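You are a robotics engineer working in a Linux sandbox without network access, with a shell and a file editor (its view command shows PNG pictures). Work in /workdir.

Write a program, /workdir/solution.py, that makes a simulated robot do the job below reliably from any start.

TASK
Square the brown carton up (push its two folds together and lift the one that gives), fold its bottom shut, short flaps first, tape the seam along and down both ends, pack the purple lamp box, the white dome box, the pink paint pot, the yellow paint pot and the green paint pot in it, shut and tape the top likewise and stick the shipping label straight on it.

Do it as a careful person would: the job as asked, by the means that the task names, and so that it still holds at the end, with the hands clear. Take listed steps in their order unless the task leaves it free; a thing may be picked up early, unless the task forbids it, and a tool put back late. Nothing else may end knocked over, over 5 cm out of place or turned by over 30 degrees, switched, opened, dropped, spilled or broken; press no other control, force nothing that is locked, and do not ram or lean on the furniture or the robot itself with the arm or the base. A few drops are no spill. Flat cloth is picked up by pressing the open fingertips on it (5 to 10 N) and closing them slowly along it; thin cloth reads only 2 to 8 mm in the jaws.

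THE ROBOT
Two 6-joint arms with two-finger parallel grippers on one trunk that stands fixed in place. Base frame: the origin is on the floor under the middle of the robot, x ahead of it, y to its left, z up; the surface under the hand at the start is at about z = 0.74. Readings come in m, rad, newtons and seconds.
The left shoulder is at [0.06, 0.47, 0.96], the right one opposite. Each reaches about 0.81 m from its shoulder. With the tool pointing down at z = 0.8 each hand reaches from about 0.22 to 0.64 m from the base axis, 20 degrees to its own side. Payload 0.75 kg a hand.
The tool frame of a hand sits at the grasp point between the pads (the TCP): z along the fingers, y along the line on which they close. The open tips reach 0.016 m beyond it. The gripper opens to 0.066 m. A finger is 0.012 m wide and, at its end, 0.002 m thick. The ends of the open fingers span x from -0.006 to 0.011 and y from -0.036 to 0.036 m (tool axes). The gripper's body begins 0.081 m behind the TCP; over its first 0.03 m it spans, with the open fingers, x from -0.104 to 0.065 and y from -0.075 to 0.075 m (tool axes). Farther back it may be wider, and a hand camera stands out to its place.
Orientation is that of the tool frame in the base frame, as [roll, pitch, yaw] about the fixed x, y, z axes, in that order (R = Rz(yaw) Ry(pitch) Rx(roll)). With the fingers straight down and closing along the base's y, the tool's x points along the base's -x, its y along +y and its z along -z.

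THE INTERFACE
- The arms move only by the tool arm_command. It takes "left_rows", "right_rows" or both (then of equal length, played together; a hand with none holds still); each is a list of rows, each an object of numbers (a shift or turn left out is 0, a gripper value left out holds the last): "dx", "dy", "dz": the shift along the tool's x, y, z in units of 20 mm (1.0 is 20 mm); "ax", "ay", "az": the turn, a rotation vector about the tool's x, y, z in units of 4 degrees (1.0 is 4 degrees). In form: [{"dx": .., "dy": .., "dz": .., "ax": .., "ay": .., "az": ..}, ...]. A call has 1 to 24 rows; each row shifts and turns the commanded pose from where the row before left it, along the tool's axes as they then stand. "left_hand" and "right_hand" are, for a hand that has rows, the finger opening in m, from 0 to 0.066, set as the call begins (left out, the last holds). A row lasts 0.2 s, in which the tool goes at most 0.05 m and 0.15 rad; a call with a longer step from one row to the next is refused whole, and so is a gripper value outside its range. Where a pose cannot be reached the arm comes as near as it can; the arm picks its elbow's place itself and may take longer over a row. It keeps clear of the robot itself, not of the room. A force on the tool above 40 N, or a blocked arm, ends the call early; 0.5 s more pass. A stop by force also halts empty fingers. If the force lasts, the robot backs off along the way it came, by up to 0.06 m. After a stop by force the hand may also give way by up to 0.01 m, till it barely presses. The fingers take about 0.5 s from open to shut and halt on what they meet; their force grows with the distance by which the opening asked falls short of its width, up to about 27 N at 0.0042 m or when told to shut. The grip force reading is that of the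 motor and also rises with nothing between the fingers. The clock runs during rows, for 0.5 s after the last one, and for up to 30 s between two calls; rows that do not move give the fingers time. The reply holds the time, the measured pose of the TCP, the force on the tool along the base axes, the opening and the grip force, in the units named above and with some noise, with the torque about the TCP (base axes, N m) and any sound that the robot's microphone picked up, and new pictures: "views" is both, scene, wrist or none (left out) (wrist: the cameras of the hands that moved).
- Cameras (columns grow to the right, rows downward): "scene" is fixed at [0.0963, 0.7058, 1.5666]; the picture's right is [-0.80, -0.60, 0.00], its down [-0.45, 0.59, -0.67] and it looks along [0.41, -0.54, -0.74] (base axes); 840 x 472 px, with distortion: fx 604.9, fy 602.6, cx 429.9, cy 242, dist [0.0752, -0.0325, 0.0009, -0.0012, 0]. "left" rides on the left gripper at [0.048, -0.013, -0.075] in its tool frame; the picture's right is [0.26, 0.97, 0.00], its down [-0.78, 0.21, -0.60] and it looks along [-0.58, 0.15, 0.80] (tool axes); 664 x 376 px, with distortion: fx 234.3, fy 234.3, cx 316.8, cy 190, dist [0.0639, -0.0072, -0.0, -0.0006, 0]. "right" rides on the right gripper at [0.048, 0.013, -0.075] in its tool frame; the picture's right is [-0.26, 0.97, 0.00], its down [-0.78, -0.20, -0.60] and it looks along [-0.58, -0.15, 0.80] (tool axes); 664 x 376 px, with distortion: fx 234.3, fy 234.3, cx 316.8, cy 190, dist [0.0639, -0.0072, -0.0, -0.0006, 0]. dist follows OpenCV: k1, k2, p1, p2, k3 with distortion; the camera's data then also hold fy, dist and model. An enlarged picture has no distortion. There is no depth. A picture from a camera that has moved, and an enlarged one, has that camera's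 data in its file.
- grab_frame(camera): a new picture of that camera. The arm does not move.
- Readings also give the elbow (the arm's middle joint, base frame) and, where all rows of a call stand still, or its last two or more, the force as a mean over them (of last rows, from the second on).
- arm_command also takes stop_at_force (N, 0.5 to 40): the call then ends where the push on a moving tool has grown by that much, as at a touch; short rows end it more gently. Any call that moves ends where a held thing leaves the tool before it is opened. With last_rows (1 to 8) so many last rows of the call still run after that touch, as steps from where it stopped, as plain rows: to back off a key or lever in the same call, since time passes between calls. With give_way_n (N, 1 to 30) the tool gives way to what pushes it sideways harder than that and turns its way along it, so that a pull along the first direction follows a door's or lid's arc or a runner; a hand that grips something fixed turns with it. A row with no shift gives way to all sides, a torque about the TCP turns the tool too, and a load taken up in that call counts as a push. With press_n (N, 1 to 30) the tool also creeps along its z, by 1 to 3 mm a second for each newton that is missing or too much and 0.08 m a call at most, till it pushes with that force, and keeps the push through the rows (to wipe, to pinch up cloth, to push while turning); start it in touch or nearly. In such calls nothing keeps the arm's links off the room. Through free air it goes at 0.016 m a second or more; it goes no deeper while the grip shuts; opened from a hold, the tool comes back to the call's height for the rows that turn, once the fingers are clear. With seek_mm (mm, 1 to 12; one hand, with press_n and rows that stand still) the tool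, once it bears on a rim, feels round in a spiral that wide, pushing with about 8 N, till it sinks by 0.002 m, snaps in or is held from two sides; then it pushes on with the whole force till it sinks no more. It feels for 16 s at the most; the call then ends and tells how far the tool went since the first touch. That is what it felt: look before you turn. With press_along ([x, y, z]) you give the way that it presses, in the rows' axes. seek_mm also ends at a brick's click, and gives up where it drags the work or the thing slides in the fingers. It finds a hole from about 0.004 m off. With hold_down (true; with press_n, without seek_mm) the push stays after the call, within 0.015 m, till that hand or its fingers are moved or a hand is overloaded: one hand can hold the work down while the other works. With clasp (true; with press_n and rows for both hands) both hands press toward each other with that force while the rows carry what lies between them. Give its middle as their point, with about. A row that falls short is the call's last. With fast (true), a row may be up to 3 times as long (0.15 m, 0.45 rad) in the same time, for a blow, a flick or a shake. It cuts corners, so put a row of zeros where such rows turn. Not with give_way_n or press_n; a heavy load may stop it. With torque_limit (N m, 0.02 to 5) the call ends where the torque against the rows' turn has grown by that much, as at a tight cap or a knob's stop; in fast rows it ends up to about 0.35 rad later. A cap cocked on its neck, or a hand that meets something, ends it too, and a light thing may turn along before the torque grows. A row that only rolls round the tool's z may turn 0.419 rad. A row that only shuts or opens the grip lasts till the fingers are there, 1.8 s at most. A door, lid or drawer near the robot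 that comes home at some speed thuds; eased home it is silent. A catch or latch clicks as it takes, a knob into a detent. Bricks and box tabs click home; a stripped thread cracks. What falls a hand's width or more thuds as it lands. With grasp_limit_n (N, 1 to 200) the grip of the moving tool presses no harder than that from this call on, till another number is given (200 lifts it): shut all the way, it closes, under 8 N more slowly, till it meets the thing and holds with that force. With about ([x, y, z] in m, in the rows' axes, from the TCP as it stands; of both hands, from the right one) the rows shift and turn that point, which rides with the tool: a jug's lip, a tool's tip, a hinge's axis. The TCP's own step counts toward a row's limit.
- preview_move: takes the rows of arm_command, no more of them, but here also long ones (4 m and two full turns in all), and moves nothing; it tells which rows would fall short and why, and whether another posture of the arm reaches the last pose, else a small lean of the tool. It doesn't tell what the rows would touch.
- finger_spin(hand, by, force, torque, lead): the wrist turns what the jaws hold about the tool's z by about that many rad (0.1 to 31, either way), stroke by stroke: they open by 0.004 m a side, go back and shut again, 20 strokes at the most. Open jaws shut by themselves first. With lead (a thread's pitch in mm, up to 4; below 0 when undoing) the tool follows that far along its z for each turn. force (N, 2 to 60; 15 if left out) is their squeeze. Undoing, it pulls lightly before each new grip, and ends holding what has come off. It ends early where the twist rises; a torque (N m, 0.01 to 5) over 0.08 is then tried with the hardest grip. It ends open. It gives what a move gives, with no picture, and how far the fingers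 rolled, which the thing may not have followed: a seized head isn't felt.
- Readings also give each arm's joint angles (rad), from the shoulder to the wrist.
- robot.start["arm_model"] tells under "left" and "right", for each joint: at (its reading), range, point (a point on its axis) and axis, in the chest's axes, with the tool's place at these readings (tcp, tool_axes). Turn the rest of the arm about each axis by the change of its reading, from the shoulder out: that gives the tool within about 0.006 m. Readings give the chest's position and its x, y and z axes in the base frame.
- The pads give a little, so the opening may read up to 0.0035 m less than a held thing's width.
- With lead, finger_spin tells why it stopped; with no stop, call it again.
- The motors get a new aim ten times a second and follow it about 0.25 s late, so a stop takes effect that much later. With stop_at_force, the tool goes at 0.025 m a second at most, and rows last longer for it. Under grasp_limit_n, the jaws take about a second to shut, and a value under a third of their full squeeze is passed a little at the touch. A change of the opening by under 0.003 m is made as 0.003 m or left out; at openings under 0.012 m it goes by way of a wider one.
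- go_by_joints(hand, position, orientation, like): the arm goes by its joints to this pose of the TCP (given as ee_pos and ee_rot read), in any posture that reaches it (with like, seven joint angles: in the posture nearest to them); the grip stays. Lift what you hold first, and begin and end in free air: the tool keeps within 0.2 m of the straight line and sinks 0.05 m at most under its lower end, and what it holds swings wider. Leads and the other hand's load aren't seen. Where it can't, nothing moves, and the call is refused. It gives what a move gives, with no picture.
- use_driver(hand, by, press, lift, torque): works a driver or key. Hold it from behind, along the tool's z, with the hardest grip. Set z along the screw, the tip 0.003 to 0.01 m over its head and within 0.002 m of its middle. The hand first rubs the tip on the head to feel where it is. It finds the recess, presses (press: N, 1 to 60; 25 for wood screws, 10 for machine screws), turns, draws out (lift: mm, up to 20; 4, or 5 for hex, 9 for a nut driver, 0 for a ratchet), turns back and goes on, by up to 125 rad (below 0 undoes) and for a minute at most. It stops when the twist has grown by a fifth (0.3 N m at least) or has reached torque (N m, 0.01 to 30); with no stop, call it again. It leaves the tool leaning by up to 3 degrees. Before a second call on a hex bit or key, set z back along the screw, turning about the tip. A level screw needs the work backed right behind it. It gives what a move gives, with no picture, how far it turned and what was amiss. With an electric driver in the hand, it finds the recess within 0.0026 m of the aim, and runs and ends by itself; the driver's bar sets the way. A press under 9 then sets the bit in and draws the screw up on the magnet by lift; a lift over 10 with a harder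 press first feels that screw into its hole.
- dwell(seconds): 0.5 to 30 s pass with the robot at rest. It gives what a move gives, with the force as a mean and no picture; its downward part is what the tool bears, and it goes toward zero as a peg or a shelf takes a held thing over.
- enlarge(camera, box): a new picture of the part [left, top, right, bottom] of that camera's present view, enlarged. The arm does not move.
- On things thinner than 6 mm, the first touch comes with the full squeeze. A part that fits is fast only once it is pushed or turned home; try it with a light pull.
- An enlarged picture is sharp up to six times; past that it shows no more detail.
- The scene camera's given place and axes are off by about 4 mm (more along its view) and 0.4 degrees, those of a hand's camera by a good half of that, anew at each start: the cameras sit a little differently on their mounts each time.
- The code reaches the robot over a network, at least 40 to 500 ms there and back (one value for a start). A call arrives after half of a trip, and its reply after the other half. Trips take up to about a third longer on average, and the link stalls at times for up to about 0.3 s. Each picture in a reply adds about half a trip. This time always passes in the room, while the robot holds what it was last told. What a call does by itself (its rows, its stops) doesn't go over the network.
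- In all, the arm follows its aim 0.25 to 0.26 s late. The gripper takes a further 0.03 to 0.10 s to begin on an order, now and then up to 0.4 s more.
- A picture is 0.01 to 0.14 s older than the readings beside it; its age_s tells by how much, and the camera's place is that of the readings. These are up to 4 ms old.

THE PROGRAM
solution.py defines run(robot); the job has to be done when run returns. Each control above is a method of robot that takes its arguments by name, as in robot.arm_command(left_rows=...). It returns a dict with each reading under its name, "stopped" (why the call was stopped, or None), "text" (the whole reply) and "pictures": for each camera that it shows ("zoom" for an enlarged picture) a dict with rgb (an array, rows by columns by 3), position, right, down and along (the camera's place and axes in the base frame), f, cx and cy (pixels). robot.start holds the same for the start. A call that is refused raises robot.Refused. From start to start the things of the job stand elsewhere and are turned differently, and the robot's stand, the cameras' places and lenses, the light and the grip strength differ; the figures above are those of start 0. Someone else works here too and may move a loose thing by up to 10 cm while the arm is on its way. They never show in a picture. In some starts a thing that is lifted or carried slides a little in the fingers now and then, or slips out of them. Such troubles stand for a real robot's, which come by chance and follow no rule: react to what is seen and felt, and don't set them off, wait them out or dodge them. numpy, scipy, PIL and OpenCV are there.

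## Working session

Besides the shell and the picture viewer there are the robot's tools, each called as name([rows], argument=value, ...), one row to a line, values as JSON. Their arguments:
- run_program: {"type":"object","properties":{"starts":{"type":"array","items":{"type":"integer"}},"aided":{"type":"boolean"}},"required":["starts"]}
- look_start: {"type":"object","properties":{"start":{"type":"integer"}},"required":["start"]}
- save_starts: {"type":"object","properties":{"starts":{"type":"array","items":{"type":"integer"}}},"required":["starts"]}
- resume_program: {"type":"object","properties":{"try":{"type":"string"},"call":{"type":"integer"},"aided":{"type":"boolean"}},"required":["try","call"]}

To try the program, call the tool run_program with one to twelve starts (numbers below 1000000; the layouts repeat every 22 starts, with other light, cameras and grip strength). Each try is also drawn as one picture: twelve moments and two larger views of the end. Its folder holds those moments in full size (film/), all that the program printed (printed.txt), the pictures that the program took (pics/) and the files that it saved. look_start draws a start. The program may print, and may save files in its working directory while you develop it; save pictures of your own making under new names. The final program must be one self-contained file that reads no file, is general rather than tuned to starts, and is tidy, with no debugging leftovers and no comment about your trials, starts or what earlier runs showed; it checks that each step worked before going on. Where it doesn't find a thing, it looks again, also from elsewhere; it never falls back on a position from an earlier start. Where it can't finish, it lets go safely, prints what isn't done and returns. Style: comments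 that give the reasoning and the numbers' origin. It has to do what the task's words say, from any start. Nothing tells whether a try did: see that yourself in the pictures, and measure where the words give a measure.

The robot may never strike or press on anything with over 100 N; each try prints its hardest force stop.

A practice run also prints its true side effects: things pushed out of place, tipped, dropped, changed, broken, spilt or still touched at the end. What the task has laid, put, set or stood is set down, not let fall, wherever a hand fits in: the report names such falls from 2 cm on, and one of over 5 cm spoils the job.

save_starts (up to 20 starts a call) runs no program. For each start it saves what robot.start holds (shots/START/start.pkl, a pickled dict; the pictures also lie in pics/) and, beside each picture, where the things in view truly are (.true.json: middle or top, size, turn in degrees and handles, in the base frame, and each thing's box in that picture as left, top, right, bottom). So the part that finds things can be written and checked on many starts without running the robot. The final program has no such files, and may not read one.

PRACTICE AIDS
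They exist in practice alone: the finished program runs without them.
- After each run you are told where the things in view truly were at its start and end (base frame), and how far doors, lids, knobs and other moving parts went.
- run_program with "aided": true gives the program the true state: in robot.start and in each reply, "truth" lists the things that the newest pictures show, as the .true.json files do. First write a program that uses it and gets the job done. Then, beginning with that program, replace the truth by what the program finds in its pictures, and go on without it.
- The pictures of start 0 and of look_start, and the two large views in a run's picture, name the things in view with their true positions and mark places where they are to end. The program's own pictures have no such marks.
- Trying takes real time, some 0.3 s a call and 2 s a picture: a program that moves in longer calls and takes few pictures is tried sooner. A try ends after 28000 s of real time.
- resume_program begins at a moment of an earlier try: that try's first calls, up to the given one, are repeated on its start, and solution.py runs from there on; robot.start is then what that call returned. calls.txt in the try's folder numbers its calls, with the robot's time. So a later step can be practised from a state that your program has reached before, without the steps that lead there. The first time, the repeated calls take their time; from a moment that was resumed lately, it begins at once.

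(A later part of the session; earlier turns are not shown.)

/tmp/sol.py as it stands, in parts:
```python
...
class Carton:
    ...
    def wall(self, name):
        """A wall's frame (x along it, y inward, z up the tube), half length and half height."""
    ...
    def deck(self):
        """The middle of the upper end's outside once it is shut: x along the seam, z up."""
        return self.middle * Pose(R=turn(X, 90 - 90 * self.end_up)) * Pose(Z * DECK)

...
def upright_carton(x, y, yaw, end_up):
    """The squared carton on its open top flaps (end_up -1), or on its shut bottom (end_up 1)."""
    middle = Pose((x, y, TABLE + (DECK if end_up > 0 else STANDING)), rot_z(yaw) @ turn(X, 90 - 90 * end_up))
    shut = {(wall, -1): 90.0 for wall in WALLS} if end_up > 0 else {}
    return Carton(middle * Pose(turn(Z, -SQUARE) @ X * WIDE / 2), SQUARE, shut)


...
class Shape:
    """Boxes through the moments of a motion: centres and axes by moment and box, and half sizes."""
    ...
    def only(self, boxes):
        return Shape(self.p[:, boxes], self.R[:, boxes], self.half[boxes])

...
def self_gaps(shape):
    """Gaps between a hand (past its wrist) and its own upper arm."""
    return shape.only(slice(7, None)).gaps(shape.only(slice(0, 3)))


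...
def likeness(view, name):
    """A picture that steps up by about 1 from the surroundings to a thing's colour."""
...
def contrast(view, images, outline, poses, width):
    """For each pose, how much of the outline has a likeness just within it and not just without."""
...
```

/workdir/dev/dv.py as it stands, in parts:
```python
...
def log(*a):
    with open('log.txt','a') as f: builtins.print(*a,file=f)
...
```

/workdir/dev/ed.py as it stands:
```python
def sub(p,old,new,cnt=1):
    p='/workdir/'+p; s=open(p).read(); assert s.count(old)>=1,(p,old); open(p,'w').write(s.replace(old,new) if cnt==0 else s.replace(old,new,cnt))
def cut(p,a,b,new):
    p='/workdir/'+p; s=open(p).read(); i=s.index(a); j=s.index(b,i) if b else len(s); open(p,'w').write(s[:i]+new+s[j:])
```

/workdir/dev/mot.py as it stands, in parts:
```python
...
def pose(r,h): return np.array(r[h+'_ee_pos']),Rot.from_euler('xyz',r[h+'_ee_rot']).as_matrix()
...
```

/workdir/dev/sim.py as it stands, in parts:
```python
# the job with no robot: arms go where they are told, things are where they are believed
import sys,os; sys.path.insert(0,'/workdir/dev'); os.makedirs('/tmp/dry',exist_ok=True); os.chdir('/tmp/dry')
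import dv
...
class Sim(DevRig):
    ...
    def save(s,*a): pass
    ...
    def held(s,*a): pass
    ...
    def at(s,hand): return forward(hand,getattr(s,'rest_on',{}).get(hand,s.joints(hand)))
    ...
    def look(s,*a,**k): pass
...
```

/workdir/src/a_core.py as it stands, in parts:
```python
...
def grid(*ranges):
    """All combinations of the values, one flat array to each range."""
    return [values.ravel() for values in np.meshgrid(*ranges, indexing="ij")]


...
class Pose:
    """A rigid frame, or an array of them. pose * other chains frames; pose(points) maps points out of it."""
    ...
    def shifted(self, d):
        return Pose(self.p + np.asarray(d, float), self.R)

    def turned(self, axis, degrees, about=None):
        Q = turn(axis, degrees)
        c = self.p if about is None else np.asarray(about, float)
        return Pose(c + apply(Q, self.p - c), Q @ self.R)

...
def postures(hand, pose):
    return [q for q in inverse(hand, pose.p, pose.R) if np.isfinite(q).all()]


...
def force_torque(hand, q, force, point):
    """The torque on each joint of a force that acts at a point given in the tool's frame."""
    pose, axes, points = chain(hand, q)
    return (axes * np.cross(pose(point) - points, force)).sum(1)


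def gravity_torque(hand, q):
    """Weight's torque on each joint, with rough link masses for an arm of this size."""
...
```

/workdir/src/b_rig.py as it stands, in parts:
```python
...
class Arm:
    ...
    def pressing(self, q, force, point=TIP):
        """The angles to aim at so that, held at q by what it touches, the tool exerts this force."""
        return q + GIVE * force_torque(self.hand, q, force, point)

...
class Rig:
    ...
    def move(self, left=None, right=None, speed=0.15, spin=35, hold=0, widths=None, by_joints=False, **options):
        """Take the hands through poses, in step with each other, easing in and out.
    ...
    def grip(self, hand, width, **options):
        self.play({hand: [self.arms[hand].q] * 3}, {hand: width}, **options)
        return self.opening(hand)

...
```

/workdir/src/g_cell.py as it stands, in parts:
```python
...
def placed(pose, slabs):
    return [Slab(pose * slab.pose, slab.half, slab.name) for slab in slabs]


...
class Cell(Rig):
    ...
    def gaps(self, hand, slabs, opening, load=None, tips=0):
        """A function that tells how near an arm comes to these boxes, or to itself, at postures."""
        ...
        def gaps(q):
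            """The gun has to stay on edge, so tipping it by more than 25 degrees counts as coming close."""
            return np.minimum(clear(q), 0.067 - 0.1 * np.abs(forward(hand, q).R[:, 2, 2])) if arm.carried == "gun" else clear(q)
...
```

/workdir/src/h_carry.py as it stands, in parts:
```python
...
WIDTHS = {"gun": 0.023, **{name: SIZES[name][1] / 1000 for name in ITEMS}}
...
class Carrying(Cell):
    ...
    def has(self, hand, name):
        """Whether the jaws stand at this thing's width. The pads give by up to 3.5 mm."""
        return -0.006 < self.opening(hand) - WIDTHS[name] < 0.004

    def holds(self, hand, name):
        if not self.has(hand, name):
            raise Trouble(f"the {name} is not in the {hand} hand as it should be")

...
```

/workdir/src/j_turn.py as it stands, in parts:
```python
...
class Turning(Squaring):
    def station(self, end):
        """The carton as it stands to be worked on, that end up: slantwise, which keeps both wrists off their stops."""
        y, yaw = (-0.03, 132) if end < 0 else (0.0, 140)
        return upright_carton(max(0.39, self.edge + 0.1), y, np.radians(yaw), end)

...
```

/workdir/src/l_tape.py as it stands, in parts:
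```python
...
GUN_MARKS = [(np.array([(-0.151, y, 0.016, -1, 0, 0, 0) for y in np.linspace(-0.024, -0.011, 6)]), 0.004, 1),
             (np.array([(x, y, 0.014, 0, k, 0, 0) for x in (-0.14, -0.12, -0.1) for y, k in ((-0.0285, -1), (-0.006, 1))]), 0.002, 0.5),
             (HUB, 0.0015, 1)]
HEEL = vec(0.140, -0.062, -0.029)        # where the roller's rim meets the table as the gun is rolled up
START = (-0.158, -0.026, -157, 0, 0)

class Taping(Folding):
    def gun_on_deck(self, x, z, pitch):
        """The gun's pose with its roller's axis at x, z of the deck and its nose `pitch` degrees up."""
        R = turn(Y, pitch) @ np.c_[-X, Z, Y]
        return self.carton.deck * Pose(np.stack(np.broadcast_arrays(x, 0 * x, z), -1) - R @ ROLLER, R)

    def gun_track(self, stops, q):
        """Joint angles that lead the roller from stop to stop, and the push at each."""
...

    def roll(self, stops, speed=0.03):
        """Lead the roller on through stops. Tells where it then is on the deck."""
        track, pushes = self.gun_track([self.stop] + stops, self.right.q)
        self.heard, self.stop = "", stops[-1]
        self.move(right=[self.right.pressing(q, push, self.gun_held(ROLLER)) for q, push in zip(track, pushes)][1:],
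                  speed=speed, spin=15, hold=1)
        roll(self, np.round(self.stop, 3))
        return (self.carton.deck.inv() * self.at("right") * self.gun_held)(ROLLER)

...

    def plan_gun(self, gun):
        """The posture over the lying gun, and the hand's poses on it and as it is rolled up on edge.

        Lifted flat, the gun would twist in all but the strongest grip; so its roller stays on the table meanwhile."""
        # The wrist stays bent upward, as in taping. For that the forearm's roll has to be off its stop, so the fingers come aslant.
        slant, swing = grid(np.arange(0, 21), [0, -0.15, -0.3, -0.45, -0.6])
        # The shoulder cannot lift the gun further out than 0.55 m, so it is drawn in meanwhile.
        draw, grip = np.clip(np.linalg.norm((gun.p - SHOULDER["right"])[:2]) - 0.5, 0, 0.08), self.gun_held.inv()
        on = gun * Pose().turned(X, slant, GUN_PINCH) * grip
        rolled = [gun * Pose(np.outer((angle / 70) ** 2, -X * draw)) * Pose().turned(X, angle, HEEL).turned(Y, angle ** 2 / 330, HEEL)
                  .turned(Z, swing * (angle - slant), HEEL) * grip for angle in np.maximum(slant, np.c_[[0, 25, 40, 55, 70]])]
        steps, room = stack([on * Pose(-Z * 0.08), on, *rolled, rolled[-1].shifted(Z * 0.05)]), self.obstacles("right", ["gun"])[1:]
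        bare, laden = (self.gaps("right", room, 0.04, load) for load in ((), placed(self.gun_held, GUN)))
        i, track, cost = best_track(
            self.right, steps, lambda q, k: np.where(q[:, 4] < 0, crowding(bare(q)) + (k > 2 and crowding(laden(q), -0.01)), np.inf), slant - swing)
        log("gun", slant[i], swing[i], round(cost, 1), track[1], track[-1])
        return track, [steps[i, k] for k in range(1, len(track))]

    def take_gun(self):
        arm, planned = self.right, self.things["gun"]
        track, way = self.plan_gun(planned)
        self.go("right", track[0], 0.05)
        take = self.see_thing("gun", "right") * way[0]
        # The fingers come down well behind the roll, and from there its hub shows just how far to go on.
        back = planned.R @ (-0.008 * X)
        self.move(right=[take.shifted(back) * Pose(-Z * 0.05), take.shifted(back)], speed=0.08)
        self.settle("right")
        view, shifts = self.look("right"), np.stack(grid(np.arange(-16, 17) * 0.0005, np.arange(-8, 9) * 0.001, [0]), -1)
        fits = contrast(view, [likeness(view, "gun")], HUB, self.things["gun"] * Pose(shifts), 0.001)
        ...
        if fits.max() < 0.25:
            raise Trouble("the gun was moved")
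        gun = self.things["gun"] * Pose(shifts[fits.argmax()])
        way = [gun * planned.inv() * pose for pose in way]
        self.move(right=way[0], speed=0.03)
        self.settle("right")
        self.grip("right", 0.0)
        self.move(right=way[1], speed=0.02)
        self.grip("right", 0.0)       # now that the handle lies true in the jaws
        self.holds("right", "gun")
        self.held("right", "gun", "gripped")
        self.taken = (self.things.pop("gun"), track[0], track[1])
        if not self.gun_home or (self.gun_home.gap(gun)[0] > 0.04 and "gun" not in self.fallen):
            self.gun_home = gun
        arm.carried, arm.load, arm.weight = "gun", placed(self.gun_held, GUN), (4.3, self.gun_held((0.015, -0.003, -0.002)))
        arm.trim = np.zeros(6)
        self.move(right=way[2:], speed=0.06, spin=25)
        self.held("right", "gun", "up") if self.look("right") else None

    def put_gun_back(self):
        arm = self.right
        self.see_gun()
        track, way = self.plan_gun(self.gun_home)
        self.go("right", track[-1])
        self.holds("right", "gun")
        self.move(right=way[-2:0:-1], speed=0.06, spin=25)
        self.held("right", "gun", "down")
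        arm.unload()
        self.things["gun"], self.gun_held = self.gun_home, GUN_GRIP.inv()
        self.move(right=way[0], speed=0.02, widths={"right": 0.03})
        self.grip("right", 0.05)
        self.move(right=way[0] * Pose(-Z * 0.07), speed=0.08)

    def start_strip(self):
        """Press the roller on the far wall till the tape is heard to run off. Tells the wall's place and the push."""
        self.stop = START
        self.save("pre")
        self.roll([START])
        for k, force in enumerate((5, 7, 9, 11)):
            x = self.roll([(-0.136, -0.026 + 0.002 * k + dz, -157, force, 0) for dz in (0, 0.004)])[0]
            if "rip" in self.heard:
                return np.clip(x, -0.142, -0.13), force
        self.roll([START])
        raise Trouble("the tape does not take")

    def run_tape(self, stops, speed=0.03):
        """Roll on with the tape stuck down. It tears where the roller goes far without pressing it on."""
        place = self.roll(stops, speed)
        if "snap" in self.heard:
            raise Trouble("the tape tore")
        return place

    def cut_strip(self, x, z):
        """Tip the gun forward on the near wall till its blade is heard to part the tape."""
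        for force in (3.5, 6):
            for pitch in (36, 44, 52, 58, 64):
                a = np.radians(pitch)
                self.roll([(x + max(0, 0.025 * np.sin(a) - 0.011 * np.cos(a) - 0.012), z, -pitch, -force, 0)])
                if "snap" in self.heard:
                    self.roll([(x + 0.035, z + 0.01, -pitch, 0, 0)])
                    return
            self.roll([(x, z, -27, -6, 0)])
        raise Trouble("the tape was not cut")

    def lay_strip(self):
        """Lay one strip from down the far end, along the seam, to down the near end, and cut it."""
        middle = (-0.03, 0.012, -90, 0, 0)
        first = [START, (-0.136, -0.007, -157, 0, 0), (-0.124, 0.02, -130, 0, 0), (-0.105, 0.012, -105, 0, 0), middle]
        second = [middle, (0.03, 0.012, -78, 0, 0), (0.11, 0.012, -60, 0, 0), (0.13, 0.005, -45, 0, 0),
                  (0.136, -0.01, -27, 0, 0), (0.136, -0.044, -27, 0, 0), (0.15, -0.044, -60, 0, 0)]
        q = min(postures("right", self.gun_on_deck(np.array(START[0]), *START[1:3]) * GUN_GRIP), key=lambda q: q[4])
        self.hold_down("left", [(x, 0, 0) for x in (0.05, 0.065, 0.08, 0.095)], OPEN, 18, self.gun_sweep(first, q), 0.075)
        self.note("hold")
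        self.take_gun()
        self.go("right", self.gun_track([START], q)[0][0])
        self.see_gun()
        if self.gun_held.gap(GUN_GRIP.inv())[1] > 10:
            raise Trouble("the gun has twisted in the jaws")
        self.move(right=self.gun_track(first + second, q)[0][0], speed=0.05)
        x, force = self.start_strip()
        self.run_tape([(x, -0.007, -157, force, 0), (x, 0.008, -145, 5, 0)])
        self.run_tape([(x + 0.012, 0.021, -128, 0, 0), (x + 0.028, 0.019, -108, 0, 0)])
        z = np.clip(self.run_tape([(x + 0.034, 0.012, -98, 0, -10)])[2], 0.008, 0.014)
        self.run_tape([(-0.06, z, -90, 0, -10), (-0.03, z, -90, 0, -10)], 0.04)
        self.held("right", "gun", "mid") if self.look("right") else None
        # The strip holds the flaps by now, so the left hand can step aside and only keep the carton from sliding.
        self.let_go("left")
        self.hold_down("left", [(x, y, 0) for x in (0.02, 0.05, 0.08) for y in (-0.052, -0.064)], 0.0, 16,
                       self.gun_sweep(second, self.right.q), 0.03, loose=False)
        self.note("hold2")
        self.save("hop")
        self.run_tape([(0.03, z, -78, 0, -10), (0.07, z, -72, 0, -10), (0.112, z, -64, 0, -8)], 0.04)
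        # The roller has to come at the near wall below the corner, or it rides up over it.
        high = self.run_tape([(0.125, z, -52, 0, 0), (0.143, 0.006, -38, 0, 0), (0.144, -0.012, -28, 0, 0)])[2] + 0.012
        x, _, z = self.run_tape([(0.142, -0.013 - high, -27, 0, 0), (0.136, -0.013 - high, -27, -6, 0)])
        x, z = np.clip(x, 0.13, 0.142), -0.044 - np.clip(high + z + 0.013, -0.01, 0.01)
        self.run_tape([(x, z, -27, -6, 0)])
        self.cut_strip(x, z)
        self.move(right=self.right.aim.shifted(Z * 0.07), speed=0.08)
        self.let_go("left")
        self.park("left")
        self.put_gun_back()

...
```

```bash
cd /workdir && R=$(ls -d runs/* | tail -1); echo $R; cut -c1-170 $R/log.txt; ls $R/pics
```

```text
runs/088_start24
regrip 0.0218 17.9
regrip 0.0218 17.9
regrip 0.0218 17.8
  [140 -12 -27  -5   0] n=212 roller=[130   1 -14] true=[142   3 -29] pitch=-25 pry=-7 dr=-1 c=[ 3 -2  1] t6=0.14 w=23.2 ff=21 C=[321 -84]
   pry 6.3 [143.   1. -29.] [1.24 2.04 1.35 1.94 0.36 0.14]
  [140 -12 -27  -5   0] n=214 roller=[132   1 -16] true=[143   5 -31] pitch=-26 pry=-6 dr=-1 c=[ 4 -3  2] t6=0.35 w=24.8 ff=20 C=[321 -84]
   pry 12.2 [144.   1. -30.] [1.07 0.9  2.58 2.3  1.21 0.35]
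   call 216 None ['heard: rip']
  [140 -12 -27  -5   0] n=216 roller=[134   0 -15] true=[142   5 -29] pitch=-27 pry=-5 dr=-1 c=[ 5 -4  2] t6=0.44 w=26.6 ff=21 C=[321 -84]
   pry 17.8 [146.   0. -28.] [1.33 0.19 1.95 1.81 1.19 0.44]
  [140 -12 -27  -5   0] n=218 roller=[140   1 -17] true=[142   6 -26] pitch=-27 pry=-3 dr=-1 c=[ 5 -1  2] t6=0.54 w=28.1 ff=21 C=[321 -84]
   pry 21.9 [148.   1. -27.] [ 2.59  1.8  -3.01  2.16  0.88  0.54]
  [140 -12 -27  -5   0] n=220 roller=[144   2 -19] true=[142   8 -25] pitch=-29 pry=-1 dr=-1 c=[ 6 -1  3] t6=0.78 w=29.2 ff=21 C=[321 -85]
   pry 24.5 [150.   2. -26.] [ 3.13  1.26 -4.47  2.89  1.31  0.78]
   call 222 None ['heard: rip']
  [140 -12 -27  -5   0] n=222 roller=[146   1 -19] true=[142   8 -22] pitch=-28 pry=0 dr=-1 c=[ 5 -1  4] t6=0.79 w=30.0 ff=21 C=[321 -85]
   pry 26.3 [149.   1. -23.] [ 3.5   1.47 -4.72  1.69  1.58  0.79]
   call 224 None ['heard: rip']
  [140 -24 -27  -5   0] n=224 roller=[148   3 -27] true=[140  10 -26] pitch=-28 pry=2 dr=-1 c=[5 1 3] t6=0.62 w=30.4 ff=20 C=[322 -86]
   pry 27.2 [150.   3. -29.] [ 4.83 -0.52 -0.72  1.46  2.82  0.62]
  [140 -36 -27  -5   0] n=226 roller=[149   2 -38] true=[141   8 -35] pitch=-28 pry=2 dr=-1 c=[4 0 3] t6=0.66 w=30.4 ff=21 C=[323 -86]
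   pry 27.2 [149.   2. -38.] [ 4.83 -1.05 -0.51  0.29  2.86  0.66]
   call 228 None ['heard: rip']
  [140 -48 -27  -5   0] n=228 roller=[148   4 -52] true=[141  11 -50] pitch=-27 pry=2 dr=-2 c=[4 1 3] t6=0.62 w=30.4 ff=21 C=[323 -87]
   pry 27.2 [148.   4. -52.] [ 5.21 -0.11  1.58  0.3   2.27  0.62]
  [140 -48 -36  -3   0] n=230 roller=[149   3 -51] true=[142   8 -50] pitch=-36 pry=2 dr=-1 c=[4 0 3] t6=0.44 w=30.4 ff=21 C=[323 -87]
   pry 27.2 [149.   3. -51.] [ 3.76  0.14 -2.26  1.    2.32  0.44]
  [140 -48 -44  -3   0] n=232 roller=[149   3 -51] true=[141  10 -50] pitch=-45 pry=2 dr=-2 c=[4 1 4] t6=0.53 w=30.4 ff=21 C=[323 -87]
   pry 27.2 [149.   3. -51.] [ 3.86  0.27 -2.42  1.15  2.32  0.53]
   call 234 None ['heard: snap']
  [140 -48 -52  -3   0] n=234 roller=[149   4 -49] true=[142   9 -51] pitch=-52 pry=2 dr=-1 c=[5 0 4] t6=0.38 w=30.4 ff=21 C=[324 -87]
   pry 27.2 [149.   4. -49.] [ 3.95 -0.38 -4.27  2.28  3.32  0.38]
  [180 -30 -50   0   0] n=235 roller=[179   3 -34] true=[157  10 -27] pitch=-50 pry=7 dr=-1 c=[4 4 3] t6=-0.16 w=27.8 ff=21 C=[324 -87]
251_right.json
251_right.png
254_right.json
254_right.png
256_right.json
256_right.png
258_right.json
258_right.png
260_right.json
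260_right.png
262_right.json
262_right.png
264_right.json
264_right.png
266_right.json
266_right.png
268_right.json
268_right.png
270_right.json
270_right.png
272_right.json
272_right.png
274_right.json
274_right.png
279_zoom.json
279_zoom.png
```

View /workdir/runs/088_start24/pics/279_zoom.png

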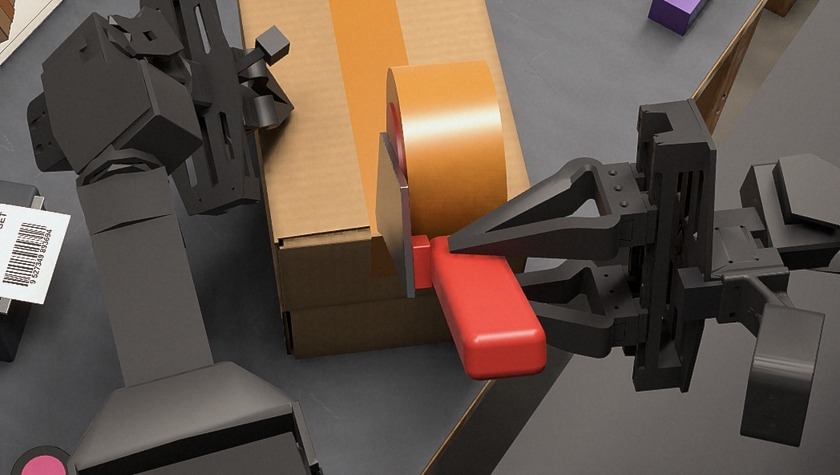

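```bash
cd /workdir && grep SAW runs/086_start24/log.txt | cut -c1-200; cat runs/088_start24/printed.txt | tail -5
```

```text
   SAW n=159 d=0.021 moved=0 mid=[ 0.389 -0.026  0.876] open=88.7 f-1=55 b-1=55 | err=[ 2.4 -1.7 -0.4] [-0.1 -0.1 -0.1] true open=88 53 53
   SAW n=163 d=0.036 moved=0 mid=[ 0.389 -0.026  0.876] open=89.3 f-1=55 b-1=55 | err=[ 2.3 -2.  -0.2] [-0.1 -0.  -0.2] true open=88 53 53
   SAW gun 169 [ 2.4 -1.3  0. ] err (array([6. , 0.4, 0. ]), np.float64(0.2))
   SAW n=232 d=0.020 moved=4 mid=[ 0.388 -0.022  0.876] open=89.6 f-1=85 b-1=83 | err=[ 1.7 -0.9 -0.1] [ 0.1  0.  -0.1] true open=88 90 90
   SAW n=233 d=0.022 moved=1 mid=[ 0.388 -0.023  0.876] open=88.0 f-1=90 b-1=90 | err=[ 2.7 -1.9 -0.1] [0.1 0.  0. ] true open=88 90 90
```

```bash
cd /workdir && cat > /tmp/e1.py <<'F'
import sys; sys.path.insert(0,'/workdir/dev')
from ed import *
P='/workdir/src/l_tape.py'
cut(P,'    def roll(self, stops','    def plan_gun','''    def pry(self):
        """How many degrees the gun is levered round between the pads, which forces them apart. They are 12.5 mm wide."""
        opening = self.opening("right")
        self.handle_width = min(self.handle_width, opening)
        angle = np.degrees(np.arccos(self.handle_width / np.hypot(opening, 0.0125)) - np.arctan2(0.0125, opening))
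        return angle if angle > 2.5 else 0.0

    def roll(self, stops, speed=0.03):
        """Lead the roller on through stops. Tells where it then is on the deck."""
        track, pushes = self.gun_track([self.stop] + stops, self.right.q)
        self.heard, self.stop = "", stops[-1]
        self.move(right=[self.right.pressing(q, push, self.gun_held(ROLLER)) for q, push in zip(track, pushes)][1:],
                  speed=speed, spin=15, hold=1)
        roll(self, np.round(self.stop, 3))
        self.holds("right", "gun")
        # The near wall levers the gun's nose down in the jaws; the top and the far wall lever it up.
        if any(self.stop[3:]):
            self.levered = -1 if self.stop[3] < 0 else 1
        self.hold_gun(self.gun_seat * Pose().turned(Z, self.levered * self.pry(), GUN_PINCH))
        return (self.carton.deck.inv() * self.at("right") * self.gun_held)(ROLLER)

    def hold_gun(self, pose):
        self.gun_held = pose
        self.right.load, self.right.weight = placed(pose, GUN), (4.3, pose((0.015, -0.003, -0.002)))

    def see_gun(self):
        """Find how the gun has drooped and slid in the jaws, by its red hub and the far end of its handle."""
        self.holds("right", "gun")
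        view = self.look("right")
        droop, slide, aside, sense = grid(np.arange(-12, 48), np.arange(-7, 8) * 0.002, np.arange(-2, 3) * 0.0015, [-1, 1])
        seats = GUN_GRIP.inv() * Pose(np.outer(slide, X)).turned(Y, droop, GUN_PINCH)
        poses = seats * Pose().turned(Z, sense * self.pry(), GUN_PINCH)
        image, seen = likeness(view, "gun"), self.at("right") * poses * Pose(np.outer(aside, Y))
        fits = sum(weight * contrast(view, [image], outline, seen, width) for outline, width, weight in GUN_MARKS)
        best = fits.argmax()
        log("see gun", round(fits[best], 2), droop[best], slide[best], aside[best], sense[best] * self.pry())
        # A true fit scores about 2, a false one up to 0.7.
        if fits[best] > 0.9:
            self.gun_seat, self.levered = seats[best], sense[best]
            self.hold_gun(poses[best])
        self.held("right", "gun", "seen")

''')
sub(P,'''        arm.carried, arm.load, arm.weight = "gun", placed(self.gun_held, GUN), (4.3, self.gun_held((0.015, -0.003, -0.002)))
        arm.trim = np.zeros(6)
        self.move(right=way[2:], speed=0.06, spin=25)
        self.held("right", "gun", "up") if self.look("right") else None
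''','''        arm.carried, arm.trim = "gun", np.zeros(6)
        self.gun_seat, self.levered, self.handle_width = self.gun_held, -1, 0.0222
        self.hold_gun(self.gun_seat)
        self.move(right=way[2:], speed=0.06, spin=25)
''')
sub(P,'''        self.grip("right", 0.0)       # now that the handle lies true in the jaws
''','')
sub(P,'''        arm, planned = self.right, self.things["gun"]
''','''        arm, planned, self.gun_held = self.right, self.things["gun"], GUN_GRIP.inv()
''')
sub(P,'''        self.move(right=way[0], speed=0.02, widths={"right": 0.03})
''','''        self.move(right=way[0], speed=0.02, widths={"right": self.opening("right") + 0.008})
''')
sub(P,'''        self.held("right", "gun", "mid") if self.look("right") else None
''','')
sub(P,'''        if self.gun_held.gap(GUN_GRIP.inv())[1] > 10:''','''        if self.gun_seat.gap(GUN_GRIP.inv())[1] > 10:''')
cut(P,'        self.run_tape([(0.03, z, -78, 0, -10)','        self.move(right=self.right.aim.shifted(Z * 0.07)','''        self.run_tape([(0.03, z, -86, 0, -10), (0.07, z, -82, 0, -10)], 0.04)
        self.run_tape([(0.116, z, -76, 0, -9)], 0.04)
        self.cut_strip(*self.lay_tail(z))
''')
sub(P,'''    def cut_strip(self, x, z):''','''    def lay_tail(self, z):
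        """Take the roller round the near corner and down the wall. Tells the place that it was last aimed at."""
        # It has to come at the wall below the corner, or it rides up over it.
        high = self.run_tape([(0.128, z + 0.002, -62, 0, 0), (0.146, 0.008, -42, 0, 0), (0.148, -0.014, -27, 0, 0)])[2] + 0.014
        x, z = 0.139, -0.014 - np.clip(high, -0.006, 0.015)
        self.save("air")
        # The hand has to stay above the platform, so the wall has a long lever on the gun, and a weak grip gives way.
        # It grows firmer as it does so: the hand turns on after the gun until the push holds.
        for _ in range(9):
            before = x, self.pry()
            x = np.clip(self.run_tape([(x, z, -27, -6, 0)])[0], 0.126, 0.155)
            if abs(x - before[0]) < 0.003 and self.pry() - before[1] < 1.5:
                break
        self.run_tape([(x, z - 0.016, -27, -6, 0)])
        self.run_tape([(x, -0.046, -27, -6, 0)])
        return x, -0.046

    def cut_strip(self, x, z):''')
sub(P,'for pitch in (36, 44, 52, 58, 64):','for pitch in (44, 52, 58, 64):')
sub(P,'''(0.03, 0.012, -78, 0, 0), (0.11, 0.012, -60, 0, 0), (0.13, 0.005, -45, 0, 0),
                  (0.136, -0.01, -27, 0, 0), (0.136, -0.044, -27, 0, 0), (0.15, -0.044, -60, 0, 0)]''','''(0.116, 0.012, -76, 0, 0), (0.146, 0.008, -42, 0, 0),
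                  (0.136, -0.014, -27, 0, 0), (0.136, -0.046, -27, 0, 0), (0.15, -0.046, -60, 0, 0)]''')
sub(P,'START = (-0.158, -0.026, -157, 0, 0)','START = (-0.158, -0.026, -160, 0, 0)')
sub(P,'0.002 * k + dz, -157, force','0.002 * k + dz, -160, force')
sub(P,'(x, -0.007, -157, force, 0), (x, 0.008, -145, 5, 0)','(x, -0.007, -160, force, 0), (x, 0.008, -148, 5, 0)')
sub(P,'(-0.136, -0.007, -157, 0, 0)','(-0.136, -0.007, -160, 0, 0)')
sub('/workdir/src/h_carry.py','''        """Whether the jaws stand at this thing's width. The pads give by up to 3.5 mm."""
        return -0.006 < self.opening(hand) - WIDTHS[name] < 0.004''','''        """Whether the jaws stand at this thing's width. The pads give by up to 3.5 mm, and the gun may lever them apart."""
        return -0.006 < self.opening(hand) - WIDTHS[name] < (0.016 if name == "gun" else 0.004)''')
F
python /tmp/e1.py; cat dev/sim.py; cat > dev/t_gun5.py <<'F'
from sim import *
g=Sim(2); arm=g.right
def tq(q,held): return gravity_torque('right',q)[1]+force_torque('right',q,-Z*4.3,held((0.015,-0.003,-0.002)))[1]
far=[START,(-0.136,-0.007,-160,0,0),(-0.124,0.02,-130,0,0),(-0.105,0.012,-105,0,0),(-0.03,0.012,-90,0,0),(0.116,0.012,-76,0,0),(0.146,0.008,-42,0,0),(0.148,-0.014,-27,0,0)]
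near=[(0.142,-0.014,-27,0,0),(0.142,-0.046,-27,0,0),(0.15,-0.046,-60,0,0),(0.18,-0.036,-60,0,0)]
for end,x,y,yaw in [(-1,.39,-.03,132),(-1,.43,-.03,132),(1,.39,0,140),(1,.43,0,140),(1,.39,-.02,137),(1,.43,-.02,137),(1,.43,-.03,132),(1,.41,-.02,137)]:
    g.carton=upright_carton(x,y,np.radians(yaw),end); g.gun_held=GUN_GRIP.inv()
    q=min(postures('right',g.gun_on_deck(np.array(START[0]),*START[1:3])*GUN_GRIP),key=lambda q:q[4])
    for nm,stops,pry in (('far',far,0),('near',near,0),('near',near,-28)):
        g.gun_held=GUN_GRIP.inv()*Pose().turned(Z,pry,GUN_PINCH)
        try: T=g.gun_track(stops,q)[0]
        except Trouble as e: print(end,x,y,yaw,nm,e); continue
        if nm=='far': q=T[-1]
        gap=g.gaps('right',ROOM,0.022,placed(g.gun_held,GUN))(T)
        t=[tq(q,g.gun_held) for q in T]
        print(end,x,y,yaw,nm,pry,'tq %.2f %.2f'%(t[0],max(t,key=abs)),'q3min %.2f bend %.2f step %.2f'%(T[:,2].min(),np.abs(T[:,4]).min(),np.abs(np.diff(T,axis=0)).max()),'q6',np.round([T[:,5].min(),T[:,5].max()],2),'gap %.3f'%gap.min())
F
cd dev && python t_gun5.py
```

```text
# the job with no robot: arms go where they are told, things are where they are believed
import sys,os; sys.path.insert(0,'/workdir/dev'); os.makedirs('/tmp/dry',exist_ok=True); os.chdir('/tmp/dry')
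import dv
from dv import *
LAY=pickle.load(open('/workdir/st/layouts.pkl','rb'))
class Sim(DevRig):
    def __init__(s,k):
        L=LAY[k]; s.T={}; s.heard=''; s.n=0; s.rows=0; s.trail=[]; s.halt=True; s.arms={h:Arm(h) for h in HANDS}; s.left,s.right=s.arms['left'],s.arms['right']
        s.scene=View({**L['eye'],'rgb':np.zeros((472,840,3),np.uint8)}); s.scene_fix=Pose(); s.blank(); s.reply={'clock':0}
        s.rests={h:s.resting(h) for h in HANDS}
        for h,a in s.arms.items(): a.q=s.rests[h]; a.sent=a.aim; a.width=OPEN
        s.call('x'); s.things={n:Pose(*p) for n,p in L['things'].items()}; s.carton=flat_carton(*L['flat']); s.bound_table()
    def call(s,name,**a):
        for h in HANDS:
            s.reply[h+'_joint angles']=np.insert(s.arms[h].q,2,0); s.reply[h+'_width']=s.arms[h].width; s.reply[h+'_force']=0
        s.rows+=len(a.get('left_rows',a.get('right_rows',[]))); s.n+=1; s.reply.update(stopped=None,text=''); s.heard+='rip snap'; return s.reply
    def note(s,*a): pass
    def save(s,*a): pass
    def see_carton(s,*a,**k): pass
    def held(s,*a): pass
    def has(s,*a): return True
    def pinches(s,*a): pass
    def see_gun(s,*a,**k): s.right.load=placed(s.gun_held,GUN)
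    def feel_table(s,*a): return dict.fromkeys(HANDS,0.0)
    def look_round(s): [s.park(h) for h in HANDS]
    def bear(s,*a,**k): return (Squaring.bear(s,*a,**k),0.41-0.01*(a[0][-1][0]==21))[1]
    def play(s,tracks,*a,**k):
        for h,t in tracks.items(): s.trail+=[(getattr(s,'k',0),h,q,s.arms[h].width,s.arms[h].load) for q in t[::2]]
        return Rig.play(s,tracks,*a,**k)
    def at(s,hand): return forward(hand,getattr(s,'rest_on',{}).get(hand,s.joints(hand)))
    def see_thing(s,*a,**k): return Pose()
    def look(s,*a,**k): pass
dv.likeness=lambda *a:None
dv.contrast=lambda v,i,o,poses,w:1-np.linalg.norm(poses.p-poses.p.mean(0),axis=1)
dv.snap=dv.roll=lambda *a,**k:None
dv.find_thing=lambda n,v,last=None:last if n=="label" and last.p[2]>0.83 else None
Arm.pressing=lambda s,q,*a:q
def plot(g,extra=(),txt=''):
    im=np.full((300,520,3),255,np.uint8); P=lambda p:(int((0.7-p[1])*370),int((0.9-p[0])*370))
    for x in np.arange(0.2,0.81,0.1): cv2.line(im,P((x,-0.7)),P((x,0.7)),(225,225,225),1)
    for y in np.arange(-0.6,0.61,0.1): cv2.line(im,P((0.1,y)),P((0.9,y)),(225,225,225) if abs(y)>.01 else (150,150,150),1)
    cv2.line(im,P((g.edge,-0.7)),P((g.edge,0.7)),(255,150,150),1)
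    def draw(slabs,col):
        for b in slabs: cv2.polylines(im,[cv2.convexHull(np.array([P(c) for c in b.corners()]))],True,col,1)
    for slabs,col in extra: draw(slabs,col)
    C={'pink':(255,100,160),'yellow':(220,190,0),'green':(0,150,0),'lamp':(130,0,200),'dome':(0,150,200),'gun':(255,0,0)}
    for n,p in g.things.items(): draw(placed(p,PARTS[n]),C.get(n,(0,0,0)))
    draw(g.carton.slabs(),(170,120,60)); cv2.putText(im,txt,(5,20),0,0.55,(0,0,0),1); cv2.rectangle(im,(0,0),(519,299),(0,0,0)); return im
-1 0.39 -0.03 132 far 0 tq 8.99 10.57 q3min 1.27 bend 0.49 step 0.13 q6 [-2.15  1.62] gap 0.040
-1 0.39 -0.03 132 near 0 tq 10.49 10.56 q3min 1.30 bend 0.88 step 0.10 q6 [-2.13 -1.43] gap 0.040
-1 0.39 -0.03 132 near -28 tq 10.50 10.58 q3min 1.30 bend 0.88 step 0.10 q6 [-2.62 -1.91] gap 0.040
-1 0.43 -0.03 132 far 0 tq 9.73 10.67 q3min 1.27 bend 0.46 step 0.13 q6 [-2.12  1.7 ] gap 0.040
-1 0.43 -0.03 132 near 0 tq 10.59 10.67 q3min 1.30 bend 0.81 step 0.10 q6 [-2.1  -1.39] gap 0.040
-1 0.43 -0.03 132 near -28 tq 10.60 10.68 q3min 1.30 bend 0.81 step 0.10 q6 [-2.59 -1.88] gap 0.040
1 0.39 0 140 far 0 tq 10.32 10.56 q3min 1.41 bend 0.72 step 0.13 q6 [-1.84  1.64] gap -0.002
1 0.39 0 140 near 0 tq 10.49 10.58 q3min 1.43 bend 0.90 step 0.10 q6 [-1.82 -1.1 ] gap 0.003
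1 0.39 0 140 near -28 tq 10.50 10.59 q3min 1.42 bend 0.90 step 0.10 q6 [-2.3  -1.59] gap 0.002
1 0.43 0 140 far 0 tq 10.99 10.99 q3min 1.32 bend 0.67 step 0.14 q6 [-1.79  1.75] gap -0.002
1 0.43 0 140 near 0 tq 10.58 10.67 q3min 1.43 bend 0.85 step 0.10 q6 [-1.77 -1.05] gap 0.003
1 0.43 0 140 near -28 tq 10.59 10.68 q3min 1.42 bend 0.85 step 0.10 q6 [-2.26 -1.54] gap 0.002
1 0.39 -0.02 137 far 0 tq 9.90 10.48 q3min 1.42 bend 0.74 step 0.13 q6 [-1.86  1.59] gap -0.002
1 0.39 -0.02 137 near 0 tq 10.40 10.49 q3min 1.44 bend 0.94 step 0.10 q6 [-1.84 -1.12] gap 0.003
1 0.39 -0.02 137 near -28 tq 10.41 10.50 q3min 1.43 bend 0.94 step 0.10 q6 [-2.32 -1.61] gap 0.002
1 0.43 -0.02 137 far 0 tq 10.58 10.58 q3min 1.42 bend 0.70 step 0.13 q6 [-1.81  1.68] gap -0.002
1 0.43 -0.02 137 near 0 tq 10.50 10.59 q3min 1.44 bend 0.88 step 0.10 q6 [-1.8  -1.07] gap 0.003
1 0.43 -0.02 137 near -28 tq 10.51 10.60 q3min 1.43 bend 0.88 step 0.10 q6 [-2.28 -1.56] gap 0.002
1 0.43 -0.03 132 far 0 tq 10.01 10.87 q3min 1.30 bend 0.72 step 0.13 q6 [-1.92  1.57] gap -0.002
1 0.43 -0.03 132 near 0 tq 10.80 10.88 q3min 1.31 bend 0.91 step 0.10 q6 [-1.9  -1.17] gap 0.003
1 0.43 -0.03 132 near -28 tq 10.81 10.89 q3min 1.31 bend 0.91 step 0.10 q6 [-2.39 -1.66] gap 0.002
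1 0.41 -0.02 137 far 0 tq 10.24 10.51 q3min 1.43 bend 0.72 step 0.13 q6 [-1.83  1.63] gap -0.002
1 0.41 -0.02 137 near 0 tq 10.44 10.54 q3min 1.44 bend 0.91 step 0.10 q6 [-1.82 -1.1 ] gap 0.003
1 0.41 -0.02 137 near -28 tq 10.45 10.54 q3min 1.43 bend 0.91 step 0.10 q6 [-2.3  -1.59] gap 0.002Traceback (most recent call last):
  File "/tmp/e1.py", line 4, in <module>
    cut(P,'    def roll(self, stops','    def plan_gun','''    def pry(self):
    ~~~^^^^^^^^^^^^^^^^^^^^^^^^^^^^^^^^^^^^^^^^^^^^^^^^^^^^^^^^^^^^^^^^^^^^^^
            """How many degrees the gun is levered round between the pads, which forces them apart. They are 12.5 mm wide."""
            ^^^^^^^^^^^^^^^^^^^^^^^^^^^^^^^^^^^^^^^^^^^^^^^^^^^^^^^^^^^^^^^^^^^^^^^^^^^^^^^^^^^^^^^^^^^^^^^^^^^^^^^^^^^^^^^^^
    ...<39 lines>...
    
    
    ''')
    ^^^^
  File "/workdir/dev/ed.py", line 4, in cut
    p='/workdir/'+p; s=open(p).read(); i=s.index(a); j=s.index(b,i) if b else len(s); open(p,'w').write(s[:i]+new+s[j:])
                       ~~~~^^^
FileNotFoundError: [Errno 2] No such file or directory: '/workdir//workdir/src/l_tape.py'
```

```bash
cd /workdir && sed -i "s#'/workdir/src/#'src/#g" /tmp/e1.py && python /tmp/e1.py && cat >> dev/t_gun5.py <<'F'
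g.carton=upright_carton(.39,-.02,np.radians(137),1); g.gun_held=GUN_GRIP.inv()
for p,z in ((-157,-.026),(-160,-.026),(-157,-.02),(-154,-.026)):
    q=min(postures('right',g.gun_on_deck(np.array(START[0]),z,p)*GUN_GRIP),key=lambda q:q[4])
    s=Shape.arm('right',q,0.022,placed(g.gun_held,GUN))
    print(p,z,[(i,j,round(s.only([i]).gaps(Shape.of([ROOM[j]]))[0],3)) for i in range(len(s.half)) for j in (0,1) if s.only([i]).gaps(Shape.of([ROOM[j]]))[0]<0.03],self_gaps(s))
F
cd dev && python t_gun5.py | tail -16
```

```text
1 0.39 -0.02 137 far 0 tq 9.94 10.48 q3min 1.42 bend 0.74 step 0.13 q6 [-1.86  1.61] gap -0.007
1 0.39 -0.02 137 near 0 tq 10.40 10.49 q3min 1.44 bend 0.94 step 0.10 q6 [-1.84 -1.12] gap 0.003
1 0.39 -0.02 137 near -28 tq 10.41 10.50 q3min 1.43 bend 0.94 step 0.10 q6 [-2.32 -1.61] gap 0.002
1 0.43 -0.02 137 far 0 tq 10.61 10.61 q3min 1.42 bend 0.70 step 0.13 q6 [-1.81  1.72] gap -0.007
1 0.43 -0.02 137 near 0 tq 10.50 10.59 q3min 1.44 bend 0.88 step 0.10 q6 [-1.8  -1.07] gap 0.003
1 0.43 -0.02 137 near -28 tq 10.51 10.60 q3min 1.43 bend 0.88 step 0.10 q6 [-2.28 -1.56] gap 0.002
1 0.43 -0.03 132 far 0 tq 10.05 10.87 q3min 1.30 bend 0.72 step 0.13 q6 [-1.92  1.6 ] gap -0.007
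1 0.43 -0.03 132 near 0 tq 10.80 10.88 q3min 1.31 bend 0.91 step 0.10 q6 [-1.9  -1.17] gap 0.003
1 0.43 -0.03 132 near -28 tq 10.81 10.89 q3min 1.31 bend 0.91 step 0.10 q6 [-2.39 -1.66] gap 0.002
1 0.41 -0.02 137 far 0 tq 10.27 10.51 q3min 1.43 bend 0.72 step 0.13 q6 [-1.83  1.66] gap -0.007
1 0.41 -0.02 137 near 0 tq 10.44 10.54 q3min 1.44 bend 0.91 step 0.10 q6 [-1.82 -1.1 ] gap 0.003
1 0.41 -0.02 137 near -28 tq 10.45 10.54 q3min 1.43 bend 0.91 step 0.10 q6 [-2.3  -1.59] gap 0.002
-157 -0.026 [(12, 0, np.float64(0.007)), (13, 0, np.float64(-0.002)), (14, 0, np.float64(0.029)), (15, 0, np.float64(0.019))] [0.05]
-160 -0.026 [(7, 0, np.float64(0.026)), (12, 0, np.float64(0.003)), (13, 0, np.float64(-0.007)), (14, 0, np.float64(0.026)), (15, 0, np.float64(0.017))] [0.05]
-157 -0.02 [(12, 0, np.float64(0.013)), (13, 0, np.float64(0.004)), (15, 0, np.float64(0.025))] [0.05]
-154 -0.026 [(12, 0, np.float64(0.012)), (13, 0, np.float64(0.004)), (15, 0, np.float64(0.021))] [0.05]
```

```bash
cd /workdir && sed -i 's/-160/-157/g; s/(x, 0.008, -148, 5, 0)/(x, 0.008, -145, 5, 0)/' src/l_tape.py && sed -i 's/else (0.0, 140)/else (-0.02, 137)/' src/j_turn.py && cat dev/t_all.py && cat > /tmp/e2.py <<'F'
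import sys; sys.path.insert(0,'/workdir/dev')
from ed import *
sub('dev/sim.py',"    def see_gun(s,*a,**k): s.right.load=placed(s.gun_held,GUN)\n","""    def see_gun(s,*a,**k): pass
    def pry(s): return getattr(s,'PRY',25) if s.stop[0]>0.125 and s.levered<0 and (s.stop[3] or s.stop[2]<-43 and s.stop[1]<-0.02) else 0
""")
F
python /tmp/e2.py; cd dev; (timeout 560 python t_all.py 0 1 2 3 4 5 6 7 8 9 > /tmp/a0.txt 2>&1 &) ; timeout 560 python t_all.py 10 11 12 13 14 15 16 17 18 19 > /tmp/a1.txt 2>&1; cat /tmp/a0.txt /tmp/a1.txt | cut -c1-200
```

```text
from sim import *
import faulthandler; faulthandler.dump_traceback_later(int(os.environ.get("TO",500)),exit=True)
import traceback
os.makedirs(f'/tmp/dry/{os.getpid()}',exist_ok=True); os.chdir(f'/tmp/dry/{os.getpid()}')
ks=[int(a) for a in sys.argv[1:]] or range(20)
for k in ks:
    open('log.txt','w'); g=Sim(k); t0=time.time(); msg='ok'
    try: work(g)
    except (RuntimeError,Trouble) as e: msg=f'step {g.k} '+[l for l in open('log.txt') if l.startswith('TROUBLE')][-1].strip()
    L=open('log.txt').read(); open(f'/tmp/dry/log{k}.txt','w').write(L); L=L.splitlines()
    pickle.dump((g.trail,g.edge),open(f'/tmp/dry/trail{k}.pkl','wb'))
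    print(k,msg,g.n,'calls',round(g.rows*0.2),'s',f'{time.time()-t0:.0f}s',[l.split()[1] for l in L if l.startswith('clear')],
      'stand',[l.split()[1][0]+l.split()[2][:4] for l in L if l.startswith('stand')],'lay',[l.split()[2][0]+l.split()[3][:4] for l in L if l.startswith('lay down')],
      'flap',[round(float(l.split()[3])) for l in L if l.startswith('flap')],'hold',[round(float(l.split()[1])) for l in L if l.startswith('hold')],flush=True)
Trouble: the tape tore.
0 step 4 TROUBLE 109 the tape tore tape:224 lay_strip:203 run_tape:155 109 calls 206 s 21s ['lamp', 'pink'] stand ['l2.84'] lay [] flap [7, 7, 1, 1] hold [0]
Trouble: the tape tore.
1 step 4 TROUBLE 93 the tape tore tape:224 lay_strip:203 run_tape:155 93 calls 157 s 17s ['yellow', 'lamp'] stand ['l2.90'] lay [] flap [7, 7, 1, 1] hold [0]
Trouble: the tape tore.
2 step 4 TROUBLE 103 the tape tore tape:224 lay_strip:203 run_tape:155 103 calls 189 s 19s ['lamp', 'green'] stand ['l6.29'] lay [] flap [7, 7, 1, 1] hold [0]
Trouble: the tape tore.
3 step 4 TROUBLE 96 the tape tore tape:224 lay_strip:203 run_tape:155 96 calls 166 s 17s ['lamp', 'green', 'pink'] stand ['l2.20'] lay [] flap [7, 7, 2, 1] hold [0]
Trouble: the tape tore.
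4 step 4 TROUBLE 87 the tape tore tape:224 lay_strip:203 run_tape:155 87 calls 170 s 16s ['lamp'] stand ['l5.74'] lay [] flap [7, 7, 1, 1] hold [0]
Trouble: there is no room to stand the carton up.
5 step 1 TROUBLE 38 there is no room to stand the carton up stand_up:120 38 calls 64 s 9s ['green'] stand ['linf'] lay [] flap [] hold []
Trouble: the tape tore.
6 step 4 TROUBLE 79 the tape tore tape:224 lay_strip:203 run_tape:155 79 calls 146 s 15s ['pink'] stand ['l4.29'] lay [] flap [7, 7, 2, 1] hold [0]
Trouble: the tape tore.
7 step 4 TROUBLE 81 the tape tore tape:224 lay_strip:203 run_tape:155 81 calls 165 s 14s ['lamp'] stand ['l6.33'] lay [] flap [7, 7, 1, 1] hold [0]
Trouble: the tape tore.
8 step 4 TROUBLE 98 the tape tore tape:224 lay_strip:203 run_tape:155 98 calls 185 s 15s ['lamp', 'green'] stand ['l6.26'] lay [] flap [7, 7, 1, 1] hold [0]
Trouble: the tape tore.
9 step 4 TROUBLE 108 the tape tore tape:224 lay_strip:203 run_tape:155 108 calls 198 s 18s ['lamp', 'pink'] stand ['l4.03'] lay [] flap [7, 7, 1, 1] hold [0]
Trouble: the tape tore.
10 step 4 TROUBLE 72 the tape tore tape:224 lay_strip:203 run_tape:155 72 calls 147 s 15s [] stand ['l1.95'] lay [] flap [7, 7, 2, 1] hold [0]
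Trouble: the tape tore.
11 step 4 TROUBLE 84 the tape tore tape:224 lay_strip:203 run_tape:155 84 calls 158 s 16s ['pink'] stand ['l1.60'] lay [] flap [7, 7, 1, 1] hold [0]
Trouble: the tape tore.
12 step 4 TROUBLE 106 the tape tore tape:224 lay_strip:203 run_tape:155 106 calls 196 s 20s ['yellow', 'pink'] stand ['l6.29'] lay [] flap [7, 7, 1, 1] hold [0]
Trouble: the tape tore.
13 step 4 TROUBLE 80 the tape tore tape:224 lay_strip:203 run_tape:155 80 calls 164 s 14s [] stand ['l6.07'] lay [] flap [7, 7, 1, 1] hold [0]
Trouble: the tape tore.
14 step 4 TROUBLE 100 the tape tore tape:224 lay_strip:203 run_tape:155 100 calls 178 s 19s ['lamp', 'yellow'] stand ['l6.54'] lay [] flap [7, 7, 1, 1] hold [0]
Trouble: the tape tore.
15 step 4 TROUBLE 119 the tape tore tape:224 lay_strip:203 run_tape:155 119 calls 209 s 25s ['lamp', 'pink', 'yellow'] stand ['l1.63'] lay [] flap [7, 7, 1, 1] hold [0]
Trouble: the tape tore.
16 step 4 TROUBLE 90 the tape tore tape:224 lay_strip:203 run_tape:155 90 calls 179 s 19s ['lamp'] stand ['l2.91'] lay [] flap [7, 7, 1, 1] hold [0]
Trouble: the tape tore.
17 step 4 TROUBLE 90 the tape tore tape:224 lay_strip:203 run_tape:155 90 calls 175 s 18s ['lamp'] stand ['l3.05'] lay [] flap [7, 7, 1, 1] hold [0]
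Trouble: the tape tore.
18 step 4 TROUBLE 76 the tape tore tape:224 lay_strip:203 run_tape:155 76 calls 148 s 15s ['yellow'] stand ['l1.71'] lay [] flap [7, 7, 1, 1] hold [0]
Trouble: the tape tore.
19 step 4 TROUBLE 78 the tape tore tape:224 lay_strip:203 run_tape:155 78 calls 159 s 13s [] stand ['l6.19'] lay [] flap [7, 7, 1, 1] hold [0]
```

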